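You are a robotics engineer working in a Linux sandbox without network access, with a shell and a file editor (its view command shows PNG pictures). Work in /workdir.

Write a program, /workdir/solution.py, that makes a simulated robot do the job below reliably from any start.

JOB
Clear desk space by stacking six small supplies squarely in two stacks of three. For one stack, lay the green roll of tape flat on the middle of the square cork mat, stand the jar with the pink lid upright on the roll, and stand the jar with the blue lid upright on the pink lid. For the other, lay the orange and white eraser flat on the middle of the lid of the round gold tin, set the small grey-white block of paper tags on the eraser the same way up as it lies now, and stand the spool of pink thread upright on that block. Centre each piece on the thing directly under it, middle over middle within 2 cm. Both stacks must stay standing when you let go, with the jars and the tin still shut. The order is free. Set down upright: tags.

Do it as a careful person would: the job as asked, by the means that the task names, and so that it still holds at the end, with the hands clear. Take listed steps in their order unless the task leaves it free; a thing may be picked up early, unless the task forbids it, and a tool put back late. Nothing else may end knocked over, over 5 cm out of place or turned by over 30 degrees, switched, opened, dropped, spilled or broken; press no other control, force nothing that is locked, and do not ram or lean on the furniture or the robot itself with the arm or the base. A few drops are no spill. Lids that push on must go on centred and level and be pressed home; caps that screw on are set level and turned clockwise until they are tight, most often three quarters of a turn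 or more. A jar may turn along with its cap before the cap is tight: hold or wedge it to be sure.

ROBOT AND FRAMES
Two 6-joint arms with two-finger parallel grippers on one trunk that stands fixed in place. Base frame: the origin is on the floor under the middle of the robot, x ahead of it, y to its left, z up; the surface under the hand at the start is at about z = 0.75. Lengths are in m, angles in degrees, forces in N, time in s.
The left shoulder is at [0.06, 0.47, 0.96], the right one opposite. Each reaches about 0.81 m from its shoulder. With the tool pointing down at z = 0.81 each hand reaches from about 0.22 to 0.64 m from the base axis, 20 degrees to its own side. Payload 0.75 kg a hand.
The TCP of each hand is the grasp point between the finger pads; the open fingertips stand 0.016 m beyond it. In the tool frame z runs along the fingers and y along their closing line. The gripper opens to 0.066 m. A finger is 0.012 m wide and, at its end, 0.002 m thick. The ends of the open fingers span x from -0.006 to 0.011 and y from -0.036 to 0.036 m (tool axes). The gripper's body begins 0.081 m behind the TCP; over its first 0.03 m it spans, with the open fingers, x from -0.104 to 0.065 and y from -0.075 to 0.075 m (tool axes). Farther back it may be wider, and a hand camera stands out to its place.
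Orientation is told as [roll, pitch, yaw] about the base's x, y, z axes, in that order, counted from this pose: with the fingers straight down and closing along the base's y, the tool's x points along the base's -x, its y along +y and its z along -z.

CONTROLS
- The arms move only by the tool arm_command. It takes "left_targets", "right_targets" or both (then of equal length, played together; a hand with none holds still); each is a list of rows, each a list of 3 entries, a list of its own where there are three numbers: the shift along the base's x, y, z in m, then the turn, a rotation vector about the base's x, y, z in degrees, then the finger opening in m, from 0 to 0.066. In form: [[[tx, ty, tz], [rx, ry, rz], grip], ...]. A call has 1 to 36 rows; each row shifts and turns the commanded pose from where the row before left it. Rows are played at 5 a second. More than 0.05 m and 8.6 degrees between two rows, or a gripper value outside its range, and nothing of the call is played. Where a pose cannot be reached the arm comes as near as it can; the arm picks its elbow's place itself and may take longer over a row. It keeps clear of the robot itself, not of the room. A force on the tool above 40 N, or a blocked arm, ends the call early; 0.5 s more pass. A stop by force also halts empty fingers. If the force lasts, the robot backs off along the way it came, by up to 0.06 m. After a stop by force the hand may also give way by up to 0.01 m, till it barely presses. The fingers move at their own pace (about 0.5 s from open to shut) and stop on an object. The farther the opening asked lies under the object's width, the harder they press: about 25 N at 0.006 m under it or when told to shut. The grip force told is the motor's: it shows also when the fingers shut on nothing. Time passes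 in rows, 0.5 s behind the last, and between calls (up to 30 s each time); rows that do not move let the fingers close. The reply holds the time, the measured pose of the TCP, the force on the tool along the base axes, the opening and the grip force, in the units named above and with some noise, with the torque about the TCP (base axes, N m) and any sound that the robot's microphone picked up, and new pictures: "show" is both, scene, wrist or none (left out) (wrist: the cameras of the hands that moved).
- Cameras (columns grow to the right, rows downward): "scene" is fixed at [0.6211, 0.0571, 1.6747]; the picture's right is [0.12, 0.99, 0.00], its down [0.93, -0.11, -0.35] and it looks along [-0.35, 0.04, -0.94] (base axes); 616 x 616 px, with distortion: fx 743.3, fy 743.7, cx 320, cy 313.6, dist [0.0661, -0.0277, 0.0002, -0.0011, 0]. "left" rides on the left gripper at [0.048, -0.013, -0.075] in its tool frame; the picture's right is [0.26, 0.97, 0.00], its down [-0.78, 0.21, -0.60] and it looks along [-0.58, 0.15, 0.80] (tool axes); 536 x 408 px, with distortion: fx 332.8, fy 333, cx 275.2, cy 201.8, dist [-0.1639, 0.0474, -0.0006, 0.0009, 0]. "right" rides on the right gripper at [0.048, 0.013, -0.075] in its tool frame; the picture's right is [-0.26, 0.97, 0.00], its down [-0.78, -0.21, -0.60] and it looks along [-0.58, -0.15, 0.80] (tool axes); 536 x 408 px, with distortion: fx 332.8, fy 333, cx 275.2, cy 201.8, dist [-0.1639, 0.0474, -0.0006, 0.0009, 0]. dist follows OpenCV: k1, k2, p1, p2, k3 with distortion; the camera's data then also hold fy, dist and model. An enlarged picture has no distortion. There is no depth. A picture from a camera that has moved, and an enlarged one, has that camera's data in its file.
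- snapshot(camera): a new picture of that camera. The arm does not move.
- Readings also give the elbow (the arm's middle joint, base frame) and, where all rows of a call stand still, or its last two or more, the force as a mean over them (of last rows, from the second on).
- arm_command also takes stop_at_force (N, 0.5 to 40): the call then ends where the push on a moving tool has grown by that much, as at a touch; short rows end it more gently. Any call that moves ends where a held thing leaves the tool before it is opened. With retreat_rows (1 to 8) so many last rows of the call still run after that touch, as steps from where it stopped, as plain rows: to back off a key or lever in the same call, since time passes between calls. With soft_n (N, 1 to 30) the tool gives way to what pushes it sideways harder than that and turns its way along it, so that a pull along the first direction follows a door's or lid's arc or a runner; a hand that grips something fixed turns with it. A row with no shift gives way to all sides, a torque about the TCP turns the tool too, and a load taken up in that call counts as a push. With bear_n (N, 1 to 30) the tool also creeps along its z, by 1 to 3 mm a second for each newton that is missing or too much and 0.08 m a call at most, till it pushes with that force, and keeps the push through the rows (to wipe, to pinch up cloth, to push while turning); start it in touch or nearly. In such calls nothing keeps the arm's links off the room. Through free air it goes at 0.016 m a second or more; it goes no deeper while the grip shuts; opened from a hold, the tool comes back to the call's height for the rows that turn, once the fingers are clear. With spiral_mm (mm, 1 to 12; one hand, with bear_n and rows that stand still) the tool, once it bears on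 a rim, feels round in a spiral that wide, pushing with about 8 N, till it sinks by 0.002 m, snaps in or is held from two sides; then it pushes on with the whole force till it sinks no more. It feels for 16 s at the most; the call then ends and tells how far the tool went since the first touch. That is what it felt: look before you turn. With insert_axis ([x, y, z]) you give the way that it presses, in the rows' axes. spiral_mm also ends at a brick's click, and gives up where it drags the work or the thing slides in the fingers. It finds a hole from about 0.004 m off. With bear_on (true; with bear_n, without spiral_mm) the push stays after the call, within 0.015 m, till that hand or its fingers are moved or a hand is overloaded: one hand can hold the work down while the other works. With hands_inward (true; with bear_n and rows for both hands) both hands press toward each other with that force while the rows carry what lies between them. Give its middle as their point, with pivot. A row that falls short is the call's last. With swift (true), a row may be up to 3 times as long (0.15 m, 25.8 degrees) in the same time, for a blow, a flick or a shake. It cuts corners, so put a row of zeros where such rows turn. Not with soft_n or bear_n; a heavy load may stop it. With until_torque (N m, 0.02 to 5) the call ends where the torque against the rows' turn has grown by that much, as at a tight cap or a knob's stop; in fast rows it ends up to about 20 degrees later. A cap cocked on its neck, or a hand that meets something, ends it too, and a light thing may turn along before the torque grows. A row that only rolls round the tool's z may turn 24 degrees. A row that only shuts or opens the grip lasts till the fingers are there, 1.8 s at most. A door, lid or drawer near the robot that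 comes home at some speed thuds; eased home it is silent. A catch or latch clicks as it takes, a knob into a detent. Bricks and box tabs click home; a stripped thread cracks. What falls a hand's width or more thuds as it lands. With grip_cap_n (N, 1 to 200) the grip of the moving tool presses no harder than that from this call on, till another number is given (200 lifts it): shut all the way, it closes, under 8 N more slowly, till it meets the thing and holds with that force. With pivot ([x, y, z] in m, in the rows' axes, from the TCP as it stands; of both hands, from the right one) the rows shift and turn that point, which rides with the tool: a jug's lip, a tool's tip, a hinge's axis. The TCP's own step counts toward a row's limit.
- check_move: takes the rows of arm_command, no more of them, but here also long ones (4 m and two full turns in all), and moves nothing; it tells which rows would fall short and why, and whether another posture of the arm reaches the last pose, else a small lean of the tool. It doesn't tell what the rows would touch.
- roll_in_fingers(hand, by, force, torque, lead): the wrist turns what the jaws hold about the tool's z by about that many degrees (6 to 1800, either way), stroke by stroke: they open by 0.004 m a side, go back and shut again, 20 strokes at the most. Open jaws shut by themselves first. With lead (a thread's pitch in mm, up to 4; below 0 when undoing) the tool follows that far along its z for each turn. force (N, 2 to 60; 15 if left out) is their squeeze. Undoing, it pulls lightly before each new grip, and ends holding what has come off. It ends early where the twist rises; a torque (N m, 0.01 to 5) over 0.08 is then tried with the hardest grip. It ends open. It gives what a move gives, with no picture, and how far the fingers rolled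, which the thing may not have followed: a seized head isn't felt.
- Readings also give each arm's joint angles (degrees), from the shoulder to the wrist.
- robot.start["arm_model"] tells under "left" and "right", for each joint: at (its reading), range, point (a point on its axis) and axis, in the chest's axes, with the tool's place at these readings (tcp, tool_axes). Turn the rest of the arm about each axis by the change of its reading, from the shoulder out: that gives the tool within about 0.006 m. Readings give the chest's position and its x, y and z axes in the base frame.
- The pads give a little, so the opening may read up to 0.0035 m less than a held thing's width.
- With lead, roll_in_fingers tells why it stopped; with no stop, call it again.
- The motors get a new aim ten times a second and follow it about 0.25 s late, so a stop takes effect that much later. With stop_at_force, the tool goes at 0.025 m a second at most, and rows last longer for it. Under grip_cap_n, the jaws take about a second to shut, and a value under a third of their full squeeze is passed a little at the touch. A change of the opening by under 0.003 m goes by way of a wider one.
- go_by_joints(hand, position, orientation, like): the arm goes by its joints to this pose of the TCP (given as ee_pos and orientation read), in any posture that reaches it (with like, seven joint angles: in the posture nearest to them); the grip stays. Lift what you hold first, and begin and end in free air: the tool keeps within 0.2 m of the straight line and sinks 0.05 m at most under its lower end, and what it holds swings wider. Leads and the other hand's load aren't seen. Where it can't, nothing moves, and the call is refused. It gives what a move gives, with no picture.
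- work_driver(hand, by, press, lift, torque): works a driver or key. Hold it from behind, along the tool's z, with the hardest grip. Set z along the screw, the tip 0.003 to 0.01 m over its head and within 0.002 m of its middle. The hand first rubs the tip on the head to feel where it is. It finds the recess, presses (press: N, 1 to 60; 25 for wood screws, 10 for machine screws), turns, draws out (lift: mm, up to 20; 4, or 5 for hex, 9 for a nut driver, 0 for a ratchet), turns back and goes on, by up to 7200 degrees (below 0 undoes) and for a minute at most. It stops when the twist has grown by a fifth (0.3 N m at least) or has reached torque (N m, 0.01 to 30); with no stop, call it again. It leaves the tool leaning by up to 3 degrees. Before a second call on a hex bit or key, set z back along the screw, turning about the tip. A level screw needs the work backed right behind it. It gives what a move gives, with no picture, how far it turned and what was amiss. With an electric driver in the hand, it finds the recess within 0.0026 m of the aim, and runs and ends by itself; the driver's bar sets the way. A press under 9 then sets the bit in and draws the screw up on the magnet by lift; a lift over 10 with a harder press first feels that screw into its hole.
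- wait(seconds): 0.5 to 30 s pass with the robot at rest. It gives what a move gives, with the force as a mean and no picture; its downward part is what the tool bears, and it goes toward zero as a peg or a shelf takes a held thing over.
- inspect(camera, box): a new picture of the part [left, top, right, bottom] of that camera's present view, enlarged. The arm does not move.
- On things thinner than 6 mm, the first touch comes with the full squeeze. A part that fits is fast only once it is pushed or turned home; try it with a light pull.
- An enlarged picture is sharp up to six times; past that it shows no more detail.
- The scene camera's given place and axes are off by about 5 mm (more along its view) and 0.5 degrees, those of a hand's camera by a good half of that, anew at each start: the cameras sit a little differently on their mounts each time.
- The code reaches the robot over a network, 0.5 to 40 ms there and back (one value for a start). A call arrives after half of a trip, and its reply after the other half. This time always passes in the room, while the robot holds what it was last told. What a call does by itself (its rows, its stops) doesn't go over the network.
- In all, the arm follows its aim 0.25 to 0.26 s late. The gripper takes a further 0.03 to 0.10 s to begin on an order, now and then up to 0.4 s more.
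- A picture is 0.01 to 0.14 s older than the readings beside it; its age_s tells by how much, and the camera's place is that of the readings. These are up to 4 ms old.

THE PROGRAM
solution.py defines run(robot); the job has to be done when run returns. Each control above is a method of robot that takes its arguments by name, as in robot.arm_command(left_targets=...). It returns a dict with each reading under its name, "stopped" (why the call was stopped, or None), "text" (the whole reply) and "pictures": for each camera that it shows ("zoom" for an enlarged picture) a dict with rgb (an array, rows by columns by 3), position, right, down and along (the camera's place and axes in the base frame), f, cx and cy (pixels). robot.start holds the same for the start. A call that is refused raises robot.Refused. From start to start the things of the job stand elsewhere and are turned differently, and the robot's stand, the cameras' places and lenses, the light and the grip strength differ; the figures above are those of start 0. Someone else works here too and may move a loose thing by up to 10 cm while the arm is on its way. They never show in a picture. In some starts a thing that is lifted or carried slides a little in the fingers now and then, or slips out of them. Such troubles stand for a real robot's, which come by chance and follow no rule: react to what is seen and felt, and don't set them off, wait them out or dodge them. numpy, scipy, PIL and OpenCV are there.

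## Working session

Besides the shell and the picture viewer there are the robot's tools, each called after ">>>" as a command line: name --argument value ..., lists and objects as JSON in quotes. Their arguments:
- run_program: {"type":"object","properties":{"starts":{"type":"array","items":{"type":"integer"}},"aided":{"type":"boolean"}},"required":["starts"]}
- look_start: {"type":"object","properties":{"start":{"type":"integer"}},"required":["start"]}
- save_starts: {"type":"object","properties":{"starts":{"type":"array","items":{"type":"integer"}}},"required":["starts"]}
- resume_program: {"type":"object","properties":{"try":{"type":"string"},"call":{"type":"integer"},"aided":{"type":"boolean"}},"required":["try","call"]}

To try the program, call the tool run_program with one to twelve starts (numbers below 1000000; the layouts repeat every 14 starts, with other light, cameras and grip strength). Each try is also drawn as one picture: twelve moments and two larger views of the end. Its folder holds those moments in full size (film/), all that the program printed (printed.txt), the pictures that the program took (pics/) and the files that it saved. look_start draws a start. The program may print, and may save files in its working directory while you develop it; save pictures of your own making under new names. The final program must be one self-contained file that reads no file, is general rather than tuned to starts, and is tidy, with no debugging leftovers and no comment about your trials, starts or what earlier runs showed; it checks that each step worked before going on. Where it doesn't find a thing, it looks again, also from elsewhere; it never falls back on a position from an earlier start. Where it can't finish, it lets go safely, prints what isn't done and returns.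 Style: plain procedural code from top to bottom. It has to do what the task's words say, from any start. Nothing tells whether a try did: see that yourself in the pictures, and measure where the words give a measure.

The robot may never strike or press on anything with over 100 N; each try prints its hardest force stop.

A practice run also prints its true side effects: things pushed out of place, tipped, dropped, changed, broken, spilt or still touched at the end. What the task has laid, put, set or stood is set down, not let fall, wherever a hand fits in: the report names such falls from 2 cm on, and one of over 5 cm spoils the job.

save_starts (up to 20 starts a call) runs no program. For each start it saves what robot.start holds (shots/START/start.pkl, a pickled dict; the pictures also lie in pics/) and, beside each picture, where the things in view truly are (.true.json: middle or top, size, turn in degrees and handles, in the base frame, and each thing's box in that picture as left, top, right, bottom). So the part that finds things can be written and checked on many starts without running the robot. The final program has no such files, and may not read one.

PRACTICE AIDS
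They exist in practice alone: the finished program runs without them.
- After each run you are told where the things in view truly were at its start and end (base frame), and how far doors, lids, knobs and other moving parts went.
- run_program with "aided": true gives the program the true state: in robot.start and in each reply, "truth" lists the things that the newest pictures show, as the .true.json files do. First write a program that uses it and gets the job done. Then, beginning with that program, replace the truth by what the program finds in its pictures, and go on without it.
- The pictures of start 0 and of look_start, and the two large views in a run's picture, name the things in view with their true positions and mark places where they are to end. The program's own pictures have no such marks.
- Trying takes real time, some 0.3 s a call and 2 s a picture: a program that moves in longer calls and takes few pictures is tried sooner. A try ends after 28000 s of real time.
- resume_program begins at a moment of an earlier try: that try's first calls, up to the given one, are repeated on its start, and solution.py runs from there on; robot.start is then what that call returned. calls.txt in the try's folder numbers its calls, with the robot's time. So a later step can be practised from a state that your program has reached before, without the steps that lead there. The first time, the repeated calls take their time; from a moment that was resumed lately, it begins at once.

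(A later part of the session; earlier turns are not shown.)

>>> run_program --starts '[44,45,46,47,48,49,50,51,52,53,54,55]'

```text
start 44: the program ran to its end; ended at 324 s after 219 calls; force stops 0; side effects: none; picture: runs/019_start44/film.png
truly, at the start (base frame, m): insulating tape middle [0.316, 0.166, 0.759], turned 178.0 degrees; cork drying mat top [0.438, 0.175, 0.755], turned -90.0 degrees; pearl bead jar middle [0.458, 0.025, 0.788], turned -90.0 degrees; bugle bead jar middle [0.358, 0.025, 0.783], turned -90.0 degrees; pearl bead jar lid middle [0.458, 0.025, 0.823], turned -90.0 degrees; eraser middle [0.236, 0.005, 0.756], turned -90.0 degrees; candle tin lid middle [0.427, -0.125, 0.774], turned -90.0 degrees; price tag pad middle [0.306, -0.238, 0.762], turned -90.0 degrees; thread spool middle [0.301, 0.018, 0.771], turned -35.0 degrees; ring light middle [0.591, 0.164, 0.955], turned -90.0 degrees; bugle bead jar lid middle [0.358, 0.025, 0.813], turned -90.0 degrees; cork drying mat middle [0.438, 0.175, 0.753], turned -90.0 degrees; ring light key middle [0.567, 0.17, 0.772], slid to -0.0 (shut 0.0, open 0.002); gold candle tin middle [0.427, -0.125, 0.765], turned -90.0 degrees; wide glue brush middle [0.565, -0.018, 0.756], turned -86.0 degrees; brush water cup middle [0.705, 0.162, 0.793], turned -90.0 degrees
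truly, at the end (base frame, m): insulating tape middle [0.44, 0.175, 0.765], turned 178.0 degrees; cork drying mat top [0.438, 0.175, 0.755], turned -90.0 degrees; pearl bead jar middle [0.44, 0.174, 0.813], turned -51.0 degrees; bugle bead jar middle [0.441, 0.174, 0.888], turned -121.0 degrees; pearl bead jar lid middle [0.44, 0.174, 0.848], turned -51.0 degrees; eraser middle [0.428, -0.124, 0.79], turned -90.0 degrees; candle tin lid middle [0.428, -0.125, 0.774], turned -90.0 degrees; price tag pad middle [0.429, -0.124, 0.808], turned -90.0 degrees; thread spool middle [0.429, -0.125, 0.841], turned -36.0 degrees; bugle bead jar lid middle [0.441, 0.174, 0.918], turned -121.0 degrees; long dinner candle middle [0.576, -0.395, 0.761], turned 180.0 degrees
truly, parts that move: ring light key slides from 0 (shut) to 2 (open) mm: -0 at the start, -0 to -0 on the way, -0 at the end
The stack on the mat stands.
The stack on the tin stands.

start 45: the program ran to its end; ended at 329 s after 227 calls; force stops 0; side effects: none; picture: runs/019_start45/film.png
truly, at the start (base frame, m): insulating tape middle [0.346, 0.395, 0.759], turned -50.0 degrees; cork drying mat top [0.438, 0.225, 0.755], turned -90.0 degrees; pearl bead jar middle [0.458, 0.075, 0.788], turned -90.0 degrees; bugle bead jar middle [0.358, 0.075, 0.783], turned -90.0 degrees; pearl bead jar lid middle [0.458, 0.075, 0.823], turned -90.0 degrees; eraser middle [0.362, -0.073, 0.756], turned -90.0 degrees; candle tin lid middle [0.427, -0.075, 0.774], turned -90.0 degrees; price tag pad middle [0.287, 0.019, 0.762], turned -90.0 degrees; thread spool middle [0.27, 0.08, 0.771], turned 81.0 degrees; bugle bead jar lid middle [0.358, 0.075, 0.813], turned -90.0 degrees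; gold candle tin middle [0.427, -0.075, 0.765], turned -90.0 degrees; ring light middle [0.591, 0.214, 0.955], turned -90.0 degrees; wide glue brush middle [0.565, 0.032, 0.756], turned -86.0 degrees; cork drying mat middle [0.438, 0.225, 0.753], turned -90.0 degrees; ring light key middle [0.567, 0.22, 0.772], slid to -0.0 (shut 0.0, open 0.002); bead bowl middle [0.68, 0.09, 0.773], turned -90.0 degrees
truly, at the end (base frame, m): insulating tape middle [0.439, 0.224, 0.765], turned -102.0 degrees; pearl bead jar middle [0.442, 0.221, 0.813], turned -89.0 degrees; bugle bead jar middle [0.442, 0.22, 0.888], turned -89.0 degrees; pearl bead jar lid middle [0.442, 0.221, 0.848], turned -89.0 degrees; eraser middle [0.429, -0.075, 0.79], turned -60.0 degrees; candle tin lid middle [0.428, -0.075, 0.774], turned -90.0 degrees; price tag pad middle [0.429, -0.073, 0.808], turned -61.0 degrees; thread spool middle [0.43, -0.072, 0.841], turned 66.0 degrees; bugle bead jar lid middle [0.442, 0.22, 0.918], turned -89.0 degrees; ring light middle [0.591, 0.214, 0.955], turned -90.0 degrees
truly, parts that move: ring light key slides from 0 (shut) to 2 (open) mm: -0 at the start, -0 to -0 on the way, -0 at the end
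The stack on the mat stands.
The stack on the tin stands.

start 46: the program ran to its end; ended at 331 s after 231 calls; force stops 0; side effects: none; picture: runs/019_start46/film.png
truly, at the start (base frame, m): insulating tape middle [0.401, 0.268, 0.759], turned 150.0 degrees; cork drying mat top [0.488, 0.125, 0.755], turned -90.0 degrees; pearl bead jar middle [0.507, -0.025, 0.788], turned -90.0 degrees; bugle bead jar middle [0.407, -0.025, 0.783], turned -90.0 degrees; pearl bead jar lid middle [0.507, -0.025, 0.823], turned -90.0 degrees; eraser middle [0.397, -0.14, 0.756], turned -90.0 degrees; candle tin lid middle [0.478, -0.175, 0.774], turned -90.0 degrees; price tag pad middle [0.405, -0.259, 0.762], turned -90.0 degrees; thread spool middle [0.321, -0.059, 0.771], turned -70.0 degrees; bugle bead jar lid middle [0.407, -0.025, 0.813], turned -90.0 degrees; cork drying mat middle [0.488, 0.125, 0.753], turned -90.0 degrees; ring light middle [0.641, 0.114, 0.955], turned -90.0 degrees; ring light key middle [0.617, 0.12, 0.772], slid to -0.0 (shut 0.0, open 0.002); gold candle tin middle [0.478, -0.175, 0.765], turned -90.0 degrees; wide glue brush middle [0.615, -0.068, 0.756], turned -86.0 degrees
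truly, at the end (base frame, m): insulating tape middle [0.489, 0.123, 0.765], turned 121.0 degrees; pearl bead jar middle [0.49, 0.12, 0.813], turned -90.0 degrees; bugle bead jar middle [0.49, 0.12, 0.888], turned -75.0 degrees; pearl bead jar lid middle [0.49, 0.12, 0.848], turned -90.0 degrees; eraser middle [0.48, -0.176, 0.79], turned -120.0 degrees; candle tin lid middle [0.478, -0.175, 0.774], turned -90.0 degrees; price tag pad middle [0.48, -0.177, 0.808], turned -121.0 degrees; thread spool middle [0.48, -0.177, 0.841], turned -71.0 degrees
truly, parts that move: ring light key slides from 0 (shut) to 2 (open) mm: -0 at the start, -0 to -0 on the way, -0 at the end
The stack on the mat stands.
The stack on the tin stands.

start 47: the program ran to its end; ended at 333 s after 231 calls; force stops 0; side effects: none; picture: runs/019_start47/film.png
truly, at the start (base frame, m): insulating tape middle [0.322, 0.262, 0.759], turned 167.0 degrees; cork drying mat top [0.488, 0.125, 0.755], turned -90.0 degrees; pearl bead jar middle [0.507, -0.025, 0.788], turned -90.0 degrees; bugle bead jar middle [0.407, -0.025, 0.783], turned -90.0 degrees; pearl bead jar lid middle [0.507, -0.025, 0.823], turned -90.0 degrees; eraser middle [0.301, -0.188, 0.756], turned -90.0 degrees; candle tin lid middle [0.477, -0.175, 0.774], turned -90.0 degrees; price tag pad middle [0.4, -0.269, 0.762], turned -90.0 degrees; thread spool middle [0.291, -0.016, 0.771], turned -57.0 degrees; bugle bead jar lid middle [0.407, -0.025, 0.813], turned -90.0 degrees; cork drying mat middle [0.488, 0.125, 0.753], turned -90.0 degrees; ring light middle [0.641, 0.114, 0.955], turned -90.0 degrees; gold candle tin middle [0.477, -0.175, 0.765], turned -90.0 degrees; ring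 light key middle [0.617, 0.12, 0.772], slid to -0.0 (shut 0.0, open 0.002); wide glue brush middle [0.615, -0.068, 0.756], turned -86.0 degrees
truly, at the end (base frame, m): insulating tape middle [0.49, 0.123, 0.765], turned 171.0 degrees; pearl bead jar middle [0.491, 0.122, 0.813], turned -89.0 degrees; bugle bead jar middle [0.492, 0.12, 0.888], turned -75.0 degrees; pearl bead jar lid middle [0.491, 0.122, 0.848], turned -89.0 degrees; eraser middle [0.481, -0.176, 0.79], turned -120.0 degrees; candle tin lid middle [0.478, -0.175, 0.774], turned -90.0 degrees; price tag pad middle [0.482, -0.176, 0.808], turned -121.0 degrees; thread spool middle [0.484, -0.175, 0.841], turned -57.0 degrees
truly, parts that move: ring light key slides from 0 (shut) to 2 (open) mm: -0 at the start, -0 to -0 on the way, -0 at the end
The stack on the mat stands.
The stack on the tin stands.

start 48: the program ran to its end; ended at 317 s after 208 calls; force stops 0; side effects: none; picture: runs/019_start48/film.png
truly, at the start (base frame, m): insulating tape middle [0.313, 0.248, 0.759], turned -51.0 degrees; cork drying mat top [0.488, 0.175, 0.755], turned -90.0 degrees; pearl bead jar middle [0.507, 0.025, 0.788], turned -90.0 degrees; bugle bead jar middle [0.407, 0.025, 0.783], turned -90.0 degrees; pearl bead jar lid middle [0.507, 0.025, 0.823], turned -90.0 degrees; eraser middle [0.291, -0.01, 0.756], turned -90.0 degrees; candle tin lid middle [0.478, -0.125, 0.774], turned -90.0 degrees; price tag pad middle [0.409, -0.111, 0.762], turned -90.0 degrees; thread spool middle [0.318, 0.092, 0.771], turned 4.0 degrees; bugle bead jar lid middle [0.407, 0.025, 0.813], turned -90.0 degrees; gold candle tin middle [0.478, -0.125, 0.765], turned -90.0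 degrees; ring light middle [0.641, 0.164, 0.955], turned -90.0 degrees; cork drying mat middle [0.488, 0.175, 0.753], turned -90.0 degrees; wide glue brush middle [0.615, -0.018, 0.756], turned -86.0 degrees; ring light key middle [0.617, 0.17, 0.772], slid to -0.0 (shut 0.0, open 0.002)
truly, at the end (base frame, m): insulating tape middle [0.488, 0.174, 0.765], turned -67.0 degrees; pearl bead jar middle [0.488, 0.175, 0.813], turned -105.0 degrees; bugle bead jar middle [0.488, 0.173, 0.888], turned -105.0 degrees; pearl bead jar lid middle [0.488, 0.175, 0.848], turned -105.0 degrees; eraser middle [0.478, -0.124, 0.79], turned -113.0 degrees; candle tin lid middle [0.478, -0.125, 0.774], turned -90.0 degrees; price tag pad middle [0.479, -0.122, 0.808], turned -112.0 degrees; thread spool middle [0.478, -0.122, 0.841], turned -13.0 degrees; bugle bead jar lid middle [0.488, 0.173, 0.918], turned -105.0 degrees
truly, parts that move: ring light key slides from 0 (shut) to 2 (open) mm: -0 at the start, -0 to -0 on the way, -0 at the end
The stack on the mat stands.
The stack on the tin stands.

start 49: the program ran to its end; ended at 369 s after 245 calls; force stops 0; side effects: none; picture: runs/019_start49/film.png
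truly, at the start (base frame, m): insulating tape middle [0.266, 0.306, 0.759], turned 124.0 degrees; cork drying mat top [0.408, 0.246, 0.755], turned 90.0 degrees; pearl bead jar middle [0.457, 0.075, 0.788], turned -90.0 degrees; bugle bead jar middle [0.357, 0.075, 0.783], turned -90.0 degrees; pearl bead jar lid middle [0.457, 0.075, 0.823], turned -90.0 degrees; eraser middle [0.237, 0.093, 0.756], turned -90.0 degrees; candle tin lid middle [0.428, -0.075, 0.774], turned -90.0 degrees; price tag pad middle [0.342, -0.228, 0.762], turned -90.0 degrees; thread spool middle [0.281, 0.207, 0.771], turned 71.0 degrees; bugle bead jar lid middle [0.357, 0.075, 0.813], turned -90.0 degrees; gold candle tin middle [0.428, -0.075, 0.765], turned -90.0 degrees; ring light middle [0.591, 0.214, 0.955], turned -90.0 degrees; wide glue brush middle [0.565, 0.032, 0.756], turned -86.0 degrees; cork drying mat middle [0.408, 0.246, 0.753], turned 90.0 degrees; ring light key middle [0.567, 0.22, 0.772], slid to -0.0 (shut 0.0, open 0.002); bead bowl middle [0.68, 0.09, 0.773], turned -90.0 degrees
truly, at the end (base frame, m): insulating tape middle [0.409, 0.247, 0.765], turned 117.0 degrees; pearl bead jar middle [0.41, 0.244, 0.813], turned -75.0 degrees; bugle bead jar middle [0.411, 0.244, 0.888], turned -87.0 degrees; pearl bead jar lid middle [0.41, 0.244, 0.848], turned -75.0 degrees; eraser middle [0.426, -0.075, 0.79], turned -120.0 degrees; candle tin lid middle [0.428, -0.075, 0.774], turned -90.0 degrees; price tag pad middle [0.427, -0.075, 0.808], turned -121.0 degrees; thread spool middle [0.427, -0.074, 0.841], turned 10.0 degrees; bugle bead jar lid middle [0.411, 0.244, 0.918], turned -87.0 degrees; cork drying mat middle [0.408, 0.246, 0.753], turned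 90.0 degrees; ring light middle [0.591, 0.214, 0.955], turned -90.0 degrees
truly, parts that move: ring light key slides from 0 (shut) to 2 (open) mm: -0 at the start, -0 to -0 on the way, -0 at the end
The stack on the mat stands.
The stack on the tin stands.

start 50: the program ran to its end; ended at 356 s after 238 calls; force stops 0; side effects: none; picture: runs/019_start50/film.png
truly, at the start (base frame, m): insulating tape middle [0.342, 0.334, 0.759], turned 104.0 degrees; cork drying mat top [0.47, 0.168, 0.755], turned 1.0 degrees; pearl bead jar middle [0.508, 0.025, 0.788], turned -90.0 degrees; bugle bead jar middle [0.408, 0.025, 0.783], turned -90.0 degrees; pearl bead jar lid middle [0.508, 0.025, 0.823], turned -90.0 degrees; eraser middle [0.357, -0.199, 0.756], turned -90.0 degrees; candle tin lid middle [0.477, -0.125, 0.774], turned -90.0 degrees; price tag pad middle [0.388, -0.1, 0.762], turned -90.0 degrees; thread spool middle [0.308, 0.108, 0.771], turned -21.0 degrees; gold candle tin middle [0.477, -0.125, 0.765], turned -90.0 degrees; bugle bead jar lid middle [0.408, 0.025, 0.813], turned -90.0 degrees; wide glue brush middle [0.615, -0.018, 0.756], turned -86.0 degrees; ring light middle [0.641, 0.164, 0.955], turned -90.0 degrees; cork drying mat middle [0.47, 0.168, 0.753], turned 1.0 degrees; long dinner candle middle [0.626, -0.395, 0.761], turned 180.0 degrees; short candle middle [0.661, -0.365, 0.761], turned 180.0 degrees
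truly, at the end (base frame, m): insulating tape middle [0.471, 0.167, 0.765], turned 86.0 degrees; pearl bead jar middle [0.471, 0.167, 0.813], turned -105.0 degrees; bugle bead jar middle [0.47, 0.167, 0.888], turned -106.0 degrees; pearl bead jar lid middle [0.471, 0.167, 0.848], turned -105.0 degrees; eraser middle [0.479, -0.126, 0.79], turned -113.0 degrees; candle tin lid middle [0.478, -0.125, 0.774], turned -90.0 degrees; price tag pad middle [0.479, -0.128, 0.808], turned -113.0 degrees; thread spool middle [0.479, -0.126, 0.841], turned -36.0 degrees; bugle bead jar lid middle [0.47, 0.167, 0.918], turned -106.0 degrees
truly, parts that move: ring light key slides from 0 (shut) to 2 (open) mm: -0 at the start, -0 to -0 on the way, -0 at the end
The stack on the mat stands.
The stack on the tin stands.

start 51: the program ran to its end; ended at 327 s after 234 calls; force stops 0; side effects: none; picture: runs/019_start51/film.png
truly, at the start (base frame, m): insulating tape middle [0.306, 0.189, 0.759], turned 17.0 degrees; cork drying mat top [0.438, 0.125, 0.755], turned -90.0 degrees; pearl bead jar middle [0.457, -0.025, 0.788], turned -90.0 degrees; bugle bead jar middle [0.357, -0.025, 0.783], turned -90.0 degrees; pearl bead jar lid middle [0.457, -0.025, 0.823], turned -90.0 degrees; eraser middle [0.282, -0.149, 0.756], turned -90.0 degrees; candle tin lid middle [0.428, -0.175, 0.774], turned -90.0 degrees; price tag pad middle [0.348, -0.263, 0.762], turned -90.0 degrees; thread spool middle [0.26, 0.053, 0.771], turned 19.0 degrees; bugle bead jar lid middle [0.357, -0.025, 0.813], turned -90.0 degrees; cork drying mat middle [0.438, 0.125, 0.753], turned -90.0 degrees; ring light middle [0.591, 0.114, 0.955], turned -90.0 degrees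; ring light key middle [0.567, 0.12, 0.772], slid to -0.0 (shut 0.0, open 0.002); gold candle tin middle [0.428, -0.175, 0.765], turned -90.0 degrees; wide glue brush middle [0.565, -0.068, 0.756], turned -86.0 degrees; brush water cup middle [0.705, 0.112, 0.793], turned -90.0 degrees
truly, at the end (base frame, m): insulating tape middle [0.439, 0.124, 0.765], turned 0.0 degrees; pearl bead jar middle [0.44, 0.122, 0.813], turned -105.0 degrees; bugle bead jar middle [0.44, 0.123, 0.888], turned -74.0 degrees; pearl bead jar lid middle [0.44, 0.122, 0.848], turned -105.0 degrees; eraser middle [0.43, -0.174, 0.79], turned -120.0 degrees; candle tin lid middle [0.428, -0.175, 0.774], turned -90.0 degrees; price tag pad middle [0.429, -0.173, 0.808], turned -120.0 degrees; thread spool middle [0.43, -0.175, 0.841], turned 4.0 degrees; long dinner candle middle [0.576, -0.445, 0.761], turned -180.0 degrees
truly, parts that move: ring light key slides from 0 (shut) to 2 (open) mm: -0 at the start, -0 to -0 on the way, -0 at the end
The stack on the mat stands.
The stack on the tin stands.

start 52: the program ran to its end; ended at 344 s after 250 calls; force stops 0; side effects: none; picture: runs/019_start52/film.png
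truly, at the start (base frame, m): insulating tape middle [0.316, 0.202, 0.759], turned -145.0 degrees; cork drying mat top [0.463, 0.155, 0.755], turned 7.0 degrees; pearl bead jar middle [0.508, 0.025, 0.788], turned -90.0 degrees; bugle bead jar middle [0.408, 0.025, 0.783], turned -90.0 degrees; pearl bead jar lid middle [0.508, 0.025, 0.823], turned -90.0 degrees; eraser middle [0.29, -0.049, 0.756], turned -90.0 degrees; candle tin lid middle [0.477, -0.125, 0.774], turned -90.0 degrees; price tag pad middle [0.39, -0.076, 0.762], turned -90.0 degrees; thread spool middle [0.287, 0.081, 0.771], turned -167.0 degrees; bugle bead jar lid middle [0.408, 0.025, 0.813], turned -90.0 degrees; gold candle tin middle [0.477, -0.125, 0.765], turned -90.0 degrees; ring light middle [0.641, 0.164, 0.955], turned -90.0 degrees; cork drying mat middle [0.463, 0.155, 0.753], turned 7.0 degrees; wide glue brush middle [0.615, -0.018, 0.756], turned -86.0 degrees; ring light key middle [0.617, 0.17, 0.772], slid to -0.0 (shut 0.0, open 0.002)
truly, at the end (base frame, m): insulating tape middle [0.468, 0.15, 0.765], turned -145.0 degrees; pearl bead jar middle [0.466, 0.149, 0.813], turned -105.0 degrees; bugle bead jar middle [0.466, 0.148, 0.888], turned -105.0 degrees; pearl bead jar lid middle [0.466, 0.149, 0.848], turned -105.0 degrees; eraser middle [0.481, -0.125, 0.79], turned -114.0 degrees; candle tin lid middle [0.478, -0.125, 0.774], turned -90.0 degrees; price tag pad middle [0.482, -0.124, 0.808], turned -114.0 degrees; thread spool middle [0.482, -0.122, 0.841], turned 174.0 degrees; bugle bead jar lid middle [0.466, 0.148, 0.918], turned -105.0 degrees
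truly, parts that move: ring light key slides from 0 (shut) to 2 (open) mm: -0 at the start, -0 to -0 on the way, -0 at the end
The stack on the mat stands.
The stack on the tin stands.

start 53: the program ran to its end; ended at 327 s after 236 calls; force stops 0; side effects: none; picture: runs/019_start53/film.png
truly, at the start (base frame, m): insulating tape middle [0.335, 0.298, 0.759], turned 43.0 degrees; cork drying mat top [0.46, 0.158, 0.755], turned 95.0 degrees; pearl bead jar middle [0.508, 0.025, 0.788], turned -90.0 degrees; bugle bead jar middle [0.408, 0.025, 0.783], turned -90.0 degrees; pearl bead jar lid middle [0.508, 0.025, 0.823], turned -90.0 degrees; eraser middle [0.338, -0.159, 0.756], turned -90.0 degrees; candle tin lid middle [0.477, -0.125, 0.774], turned -90.0 degrees; price tag pad middle [0.29, -0.197, 0.762], turned -90.0 degrees; thread spool middle [0.324, 0.074, 0.771], turned -166.0 degrees; bugle bead jar lid middle [0.408, 0.025, 0.813], turned -90.0 degrees; gold candle tin middle [0.477, -0.125, 0.765], turned -90.0 degrees; cork drying mat middle [0.46, 0.158, 0.753], turned 95.0 degrees; ring light middle [0.641, 0.164, 0.955], turned -90.0 degrees; wide glue brush middle [0.615, -0.018, 0.756], turned -86.0 degrees; ring light key middle [0.617, 0.17, 0.772], slid to -0.0 (shut 0.0, open 0.002)
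truly, at the end (base frame, m): insulating tape middle [0.463, 0.157, 0.765], turned 22.0 degrees; pearl bead jar middle [0.462, 0.156, 0.813], turned -60.0 degrees; bugle bead jar middle [0.463, 0.156, 0.888], turned -106.0 degrees; pearl bead jar lid middle [0.462, 0.156, 0.848], turned -60.0 degrees; eraser middle [0.477, -0.124, 0.79], turned -120.0 degrees; candle tin lid middle [0.478, -0.125, 0.774], turned -90.0 degrees; price tag pad middle [0.477, -0.124, 0.808], turned -120.0 degrees; thread spool middle [0.479, -0.124, 0.841], turned 174.0 degrees; bugle bead jar lid middle [0.463, 0.156, 0.918], turned -106.0 degrees
truly, parts that move: ring light key slides from 0 (shut) to 2 (open) mm: -0 at the start, -0 to -0 on the way, -0 at the end
The stack on the mat stands.
The stack on the tin stands.

start 54: the program ran to its end; ended at 312 s after 218 calls; force stops 0; side effects: none; picture: runs/019_start54/film.png
truly, at the start (base frame, m): insulating tape middle [0.245, 0.146, 0.759], turned -90.0 degrees; cork drying mat top [0.438, 0.125, 0.755], turned -90.0 degrees; pearl bead jar middle [0.457, -0.025, 0.788], turned -90.0 degrees; bugle bead jar middle [0.357, -0.025, 0.783], turned -90.0 degrees; pearl bead jar lid middle [0.457, -0.025, 0.823], turned -90.0 degrees; eraser middle [0.346, -0.106, 0.756], turned -90.0 degrees; candle tin lid middle [0.427, -0.175, 0.774], turned -90.0 degrees; price tag pad middle [0.299, -0.209, 0.762], turned -90.0 degrees; thread spool middle [0.263, 0.007, 0.771], turned -102.0 degrees; bugle bead jar lid middle [0.357, -0.025, 0.813], turned -90.0 degrees; cork drying mat middle [0.438, 0.125, 0.753], turned -90.0 degrees; ring light middle [0.591, 0.114, 0.955], turned -90.0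 degrees; ring light key middle [0.567, 0.12, 0.772], slid to -0.0 (shut 0.0, open 0.002); gold candle tin middle [0.427, -0.175, 0.765], turned -90.0 degrees; wide glue brush middle [0.565, -0.068, 0.756], turned -86.0 degrees; bead bowl middle [0.68, -0.01, 0.773], turned -90.0 degrees
truly, at the end (base frame, m): insulating tape middle [0.438, 0.124, 0.765], turned -137.0 degrees; pearl bead jar middle [0.441, 0.125, 0.813], turned -60.0 degrees; bugle bead jar middle [0.44, 0.126, 0.888], turned -75.0 degrees; pearl bead jar lid middle [0.441, 0.125, 0.848], turned -60.0 degrees; eraser middle [0.43, -0.173, 0.79], turned -119.0 degrees; candle tin lid middle [0.428, -0.175, 0.774], turned -90.0 degrees; price tag pad middle [0.43, -0.173, 0.808], turned -119.0 degrees; thread spool middle [0.432, -0.173, 0.841], turned -128.0 degrees; long dinner candle middle [0.576, -0.445, 0.761], turned 180.0 degrees
truly, parts that move: ring light key slides from 0 (shut) to 2 (open) mm: -0 at the start, -0 to -0 on the way, -0 at the end
The stack on the mat stands.
The stack on the tin stands.

start 55: the program ran to its end; ended at 379 s after 259 calls; force stops 0; side effects: none; picture: runs/019_start55/film.png
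truly, at the start (base frame, m): insulating tape middle [0.404, 0.348, 0.759], turned 127.0 degrees; cork drying mat top [0.538, 0.175, 0.755], turned -90.0 degrees; pearl bead jar middle [0.558, 0.025, 0.788], turned -90.0 degrees; bugle bead jar middle [0.458, 0.025, 0.783], turned -90.0 degrees; pearl bead jar lid middle [0.558, 0.025, 0.823], turned -90.0 degrees; eraser middle [0.338, -0.139, 0.756], turned -90.0 degrees; candle tin lid middle [0.527, -0.125, 0.774], turned -90.0 degrees; price tag pad middle [0.415, -0.123, 0.762], turned -90.0 degrees; thread spool middle [0.428, 0.163, 0.771], turned -3.0 degrees; bugle bead jar lid middle [0.458, 0.025, 0.813], turned -90.0 degrees; gold candle tin middle [0.527, -0.125, 0.765], turned -90.0 degrees; ring light middle [0.691, 0.164, 0.955], turned -90.0 degrees; cork drying mat middle [0.538, 0.175, 0.753], turned -90.0 degrees; wide glue brush middle [0.665, -0.018, 0.756], turned -86.0 degrees; ring light key middle [0.667, 0.17, 0.772], slid to -0.0 (shut 0.0, open 0.002); long dinner candle middle [0.676, -0.395, 0.761], turned 180.0 degrees
truly, at the end (base frame, m): insulating tape middle [0.538, 0.174, 0.765], turned 111.0 degrees; pearl bead jar middle [0.542, 0.174, 0.813], turned -90.0 degrees; bugle bead jar middle [0.543, 0.174, 0.888], turned -90.0 degrees; pearl bead jar lid middle [0.542, 0.174, 0.848], turned -90.0 degrees; eraser middle [0.529, -0.126, 0.79], turned -115.0 degrees; candle tin lid middle [0.528, -0.125, 0.774], turned -90.0 degrees; price tag pad middle [0.528, -0.125, 0.808], turned -114.0 degrees; thread spool middle [0.527, -0.125, 0.841], turned -33.0 degrees
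truly, parts that move: ring light key slides from 0 (shut) to 2 (open) mm: -0 at the start, -0 to -0 on the way, -0 at the end
The stack on the mat stands.
The stack on the tin stands.
```

View /workdir/runs/019_start55/film.png

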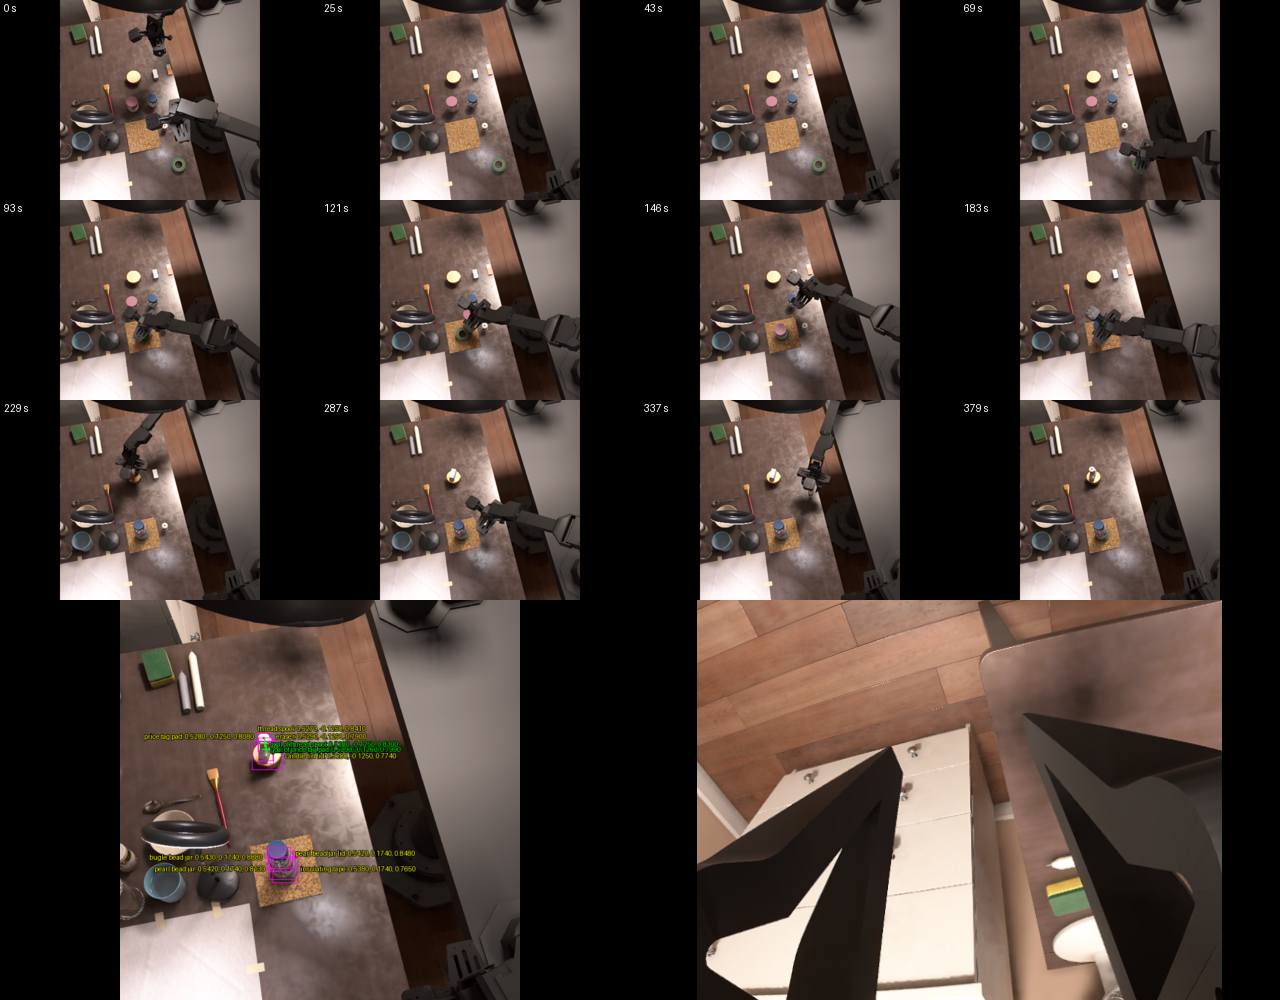

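```bash
cd /workdir/runs; ls 019_start55 019_start55/film; head -c 700 019_start55/calls.txt; grep -il 'pop\|thud\|left the tool' 019_*/calls.txt 019_*/printed.txt; for d in 019_*; do echo $d $(grep -c snapshot $d/calls.txt); done
```

```text
019_start55:
calls.txt
film
film.png
pics
printed.txt
solution.py

019_start55/film:
00_0s.png
01_25s.png
02_43s.png
03_69s.png
04_93s.png
05_121s.png
06_146s.png
07_183s.png
08_229s.png
09_287s.png
10_337s.png
11_379s.png
1 3.8 s arm_command
2 4.5 s arm_command
3 10.2 s arm_command
4 10.9 s arm_command
5 11.3 s snapshot
6 15.8 s inspect
7 16.2 s inspect
8 16.9 s inspect
9 17.3 s inspect
10 18.0 s inspect
11 25.0 s inspect
12 27.6 s inspect
13 28.2 s inspect
14 32.2 s arm_command
15 32.9 s arm_command
16 36.7 s arm_command
17 37.5 s arm_command
18 43.1 s arm_command
19 46.9 s arm_command
20 47.6 s arm_command
21 51.5 s arm_command
22 52.2 s arm_command
23 57.6 s arm_command
24 57.9 s check_move
25 57.9 s check_move
26 61.5 s arm_command
27 62.4 s arm_command
28 63.1 s arm_command
29 65.6 s arm_command
30 66.4 s arm_command
31 68.0 s arm_command
32 68.8 s arm_command
33 69.5 s arm_command
34 71.2 s arm_command
019_start44 2
019_start45 2
019_start46 3
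019_start47 3
019_start48 2
019_start49 3
019_start50 3
019_start51 2
019_start52 2
019_start53 2
019_start54 2
019_start55 2
```

```bash
cd /workdir/runs; for s in 46 47 49 50; do d=019_start$s; n=$(grep snapshot $d/calls.txt | sed -n 2p | cut -d' ' -f1); echo $d survey at $n; ls $d/pics | grep png | tr '\n' ' ' | sed 's/\.png//g'; echo; done; cat ../dev/seem.py
```

```text
019_start46 survey at 156
000_left 000_right 000_scene 003_left 006_right 007_scene 008_zoom 009_zoom 010_zoom 012_zoom 013_zoom 014_zoom 016_zoom 017_zoom 020_left 022_left 027_right 030_right 038_left 040_left 043_left 045_left 047_left 050_left 053_left 055_left 067_left 073_left 075_left 079_left 081_left 084_left 086_left 089_left 093_left 108_left 112_left 115_left 117_left 119_left 122_left 124_left 127_left 129_left 140_left 147_right 150_right 153_right 155_right 157_right 160_right 162_right 164_right 175_right 181_right 184_right 187_scene 188_zoom 189_zoom 190_zoom 191_zoom 192_zoom 193_zoom 194_zoom 195_zoom 200_right 203_right 206_right 208_right 210_right 212_right 215_right 217_right 226_right 233_right 235_right 237_right 239_right 241_right 244_right 246_right 248_right 260_right 263_scene 264_zoom 265_zoom 266_zoom 267_zoom 
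019_start47 survey at 33
000_left 000_right 000_scene 002_left 005_right 007_scene 008_zoom 010_zoom 011_zoom 012_zoom 013_zoom 014_zoom 016_zoom 017_zoom 020_left 022_left 027_right 030_right 038_left 040_left 044_scene 045_zoom 046_zoom 047_zoom 048_zoom 049_zoom 050_zoom 051_zoom 052_zoom 053_zoom 059_left 061_left 066_left 070_left 072_left 075_left 077_left 080_left 091_left 097_left 099_left 101_left 104_left 106_left 109_left 111_left 115_left 127_left 132_left 134_left 136_left 140_left 142_left 145_left 147_left 149_left 161_left 168_right 170_right 173_right 175_right 177_right 179_right 182_right 184_right 193_right 200_right 202_right 204_right 207_right 209_right 211_right 213_right 215_right 225_right 231_right 234_right 236_right 239_right 241_right 244_right 246_right 248_right 259_right 262_scene 263_zoom 264_zoom 265_zoom 266_zoom 
019_start49 survey at 164
000_left 000_right 000_scene 002_left 005_right 006_scene 007_zoom 009_zoom 010_zoom 011_zoom 012_zoom 014_zoom 016_zoom 017_zoom 020_left 022_left 027_right 030_right 038_left 040_left 044_left 047_left 050_left 053_left 055_left 058_left 069_left 075_left 078_left 082_left 085_left 087_left 090_left 092_left 097_left 110_left 115_left 117_left 120_left 122_left 124_left 127_left 129_left 131_left 142_left 154_right 157_right 159_right 161_right 163_right 166_right 168_right 171_right 181_right 187_right 191_right 194_scene 195_zoom 196_zoom 197_zoom 198_zoom 199_zoom 200_zoom 201_zoom 206_right 210_right 214_right 216_right 218_right 222_right 224_right 226_right 236_right 244_left 247_left 251_left 253_left 255_left 257_left 260_left 263_left 273_left 277_scene 278_zoom 279_zoom 280_zoom 281_zoom 
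019_start50 survey at 158
000_left 000_right 000_scene 002_left 006_right 007_scene 008_zoom 009_zoom 010_zoom 012_zoom 013_zoom 015_zoom 016_zoom 018_zoom 019_zoom 021_zoom 022_zoom 025_left 027_left 032_right 035_right 043_left 045_left 049_left 051_left 054_left 056_left 059_left 062_left 072_left 078_left 080_left 083_left 085_left 088_left 090_left 093_left 096_left 108_left 112_left 115_left 117_left 119_left 122_left 124_left 127_left 130_left 142_left 149_right 151_right 154_right 156_right 158_right 161_right 164_right 166_right 178_right 184_right 186_right 190_scene 191_zoom 192_zoom 193_zoom 194_zoom 195_zoom 196_zoom 197_zoom 202_right 205_right 207_right 209_right 211_right 215_right 217_right 219_right 231_right 237_right 239_right 244_right 246_right 248_right 250_right 252_right 255_right 268_right 272_scene 273_zoom 274_zoom 275_zoom 276_zoom 
# seem.py cols scale run:call ...   (prefix r on the call: raw)
from lib import *
cols=int(sys.argv[1]); sc=float(sys.argv[2]); ims=[]; C={}
for arg in sys.argv[3:]:
    if ':' in arg: run,a=arg.split(':')
    else: a=arg
    if run not in C: C[run]=load_run(run)
    R,PF=C[run]
    n=int(a.lstrip('r')); f=PF[n]; v=view_of(loadpic(f)); T={}
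    for r in R:
        if r[1]==n and r[0]=='look':
            arm=r[4]; T=dict(r[5]); v['pose']=tool_pose(arm)@arm['mount']
            if arm['held']: T[arm['held']]=tool_pose(arm)@in_hand(arm)
        if r[1]==n and r[0]=='spot': T.update(r[4]); v['pose']=r[3]
        if r[1]==n and r[0]=='close': T={**r[4],r[2]:r[5][1]}
    im=draw(v,{} if a[0]=='r' else T,sc,run.replace('start','')+':'+a)
    if 'zoom' not in f and 'scene' not in f: k=int(25*sc); im=im[k:-k,k:-k].copy(); cv2.putText(im,run.replace('start','')+':'+a,(5,18),0,0.55,(0,255,255),1)
    ims.append(im)
h=max(i.shape[0] for i in ims); w=max(i.shape[1] for i in ims)
cv2.imwrite('a.png',mont([cv2.copyMakeBorder(i,0,h-i.shape[0],0,w-i.shape[1],0) for i in ims],cols))
```

```bash
cd /workdir/runs; python3 - <<'E'
import cv2,numpy as np
S={46:'007_scene 181_right 184_right 187_scene',47:'007_scene 038_left 040_left 044_scene',49:'006_scene 187_right 191_right 194_scene',50:'007_scene 184_right 186_right 190_scene'}
rows=[]
for s,l in S.items():
    r=[]
    for n in l.split():
        im=cv2.imread(f'019_start{s}/pics/{n}.png')
        if 'scene' in n: im=im[200:530,60:560]
        im=cv2.resize(im,(400,280),interpolation=cv2.INTER_AREA); cv2.putText(im,f'{s} {n}',(5,18),0,0.55,(0,255,255),1); r.append(im)
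    rows.append(np.hstack(r))
cv2.imwrite('/workdir/dev/extra_surveys.png',np.vstack(rows))
E
```

```text
(no output)
```

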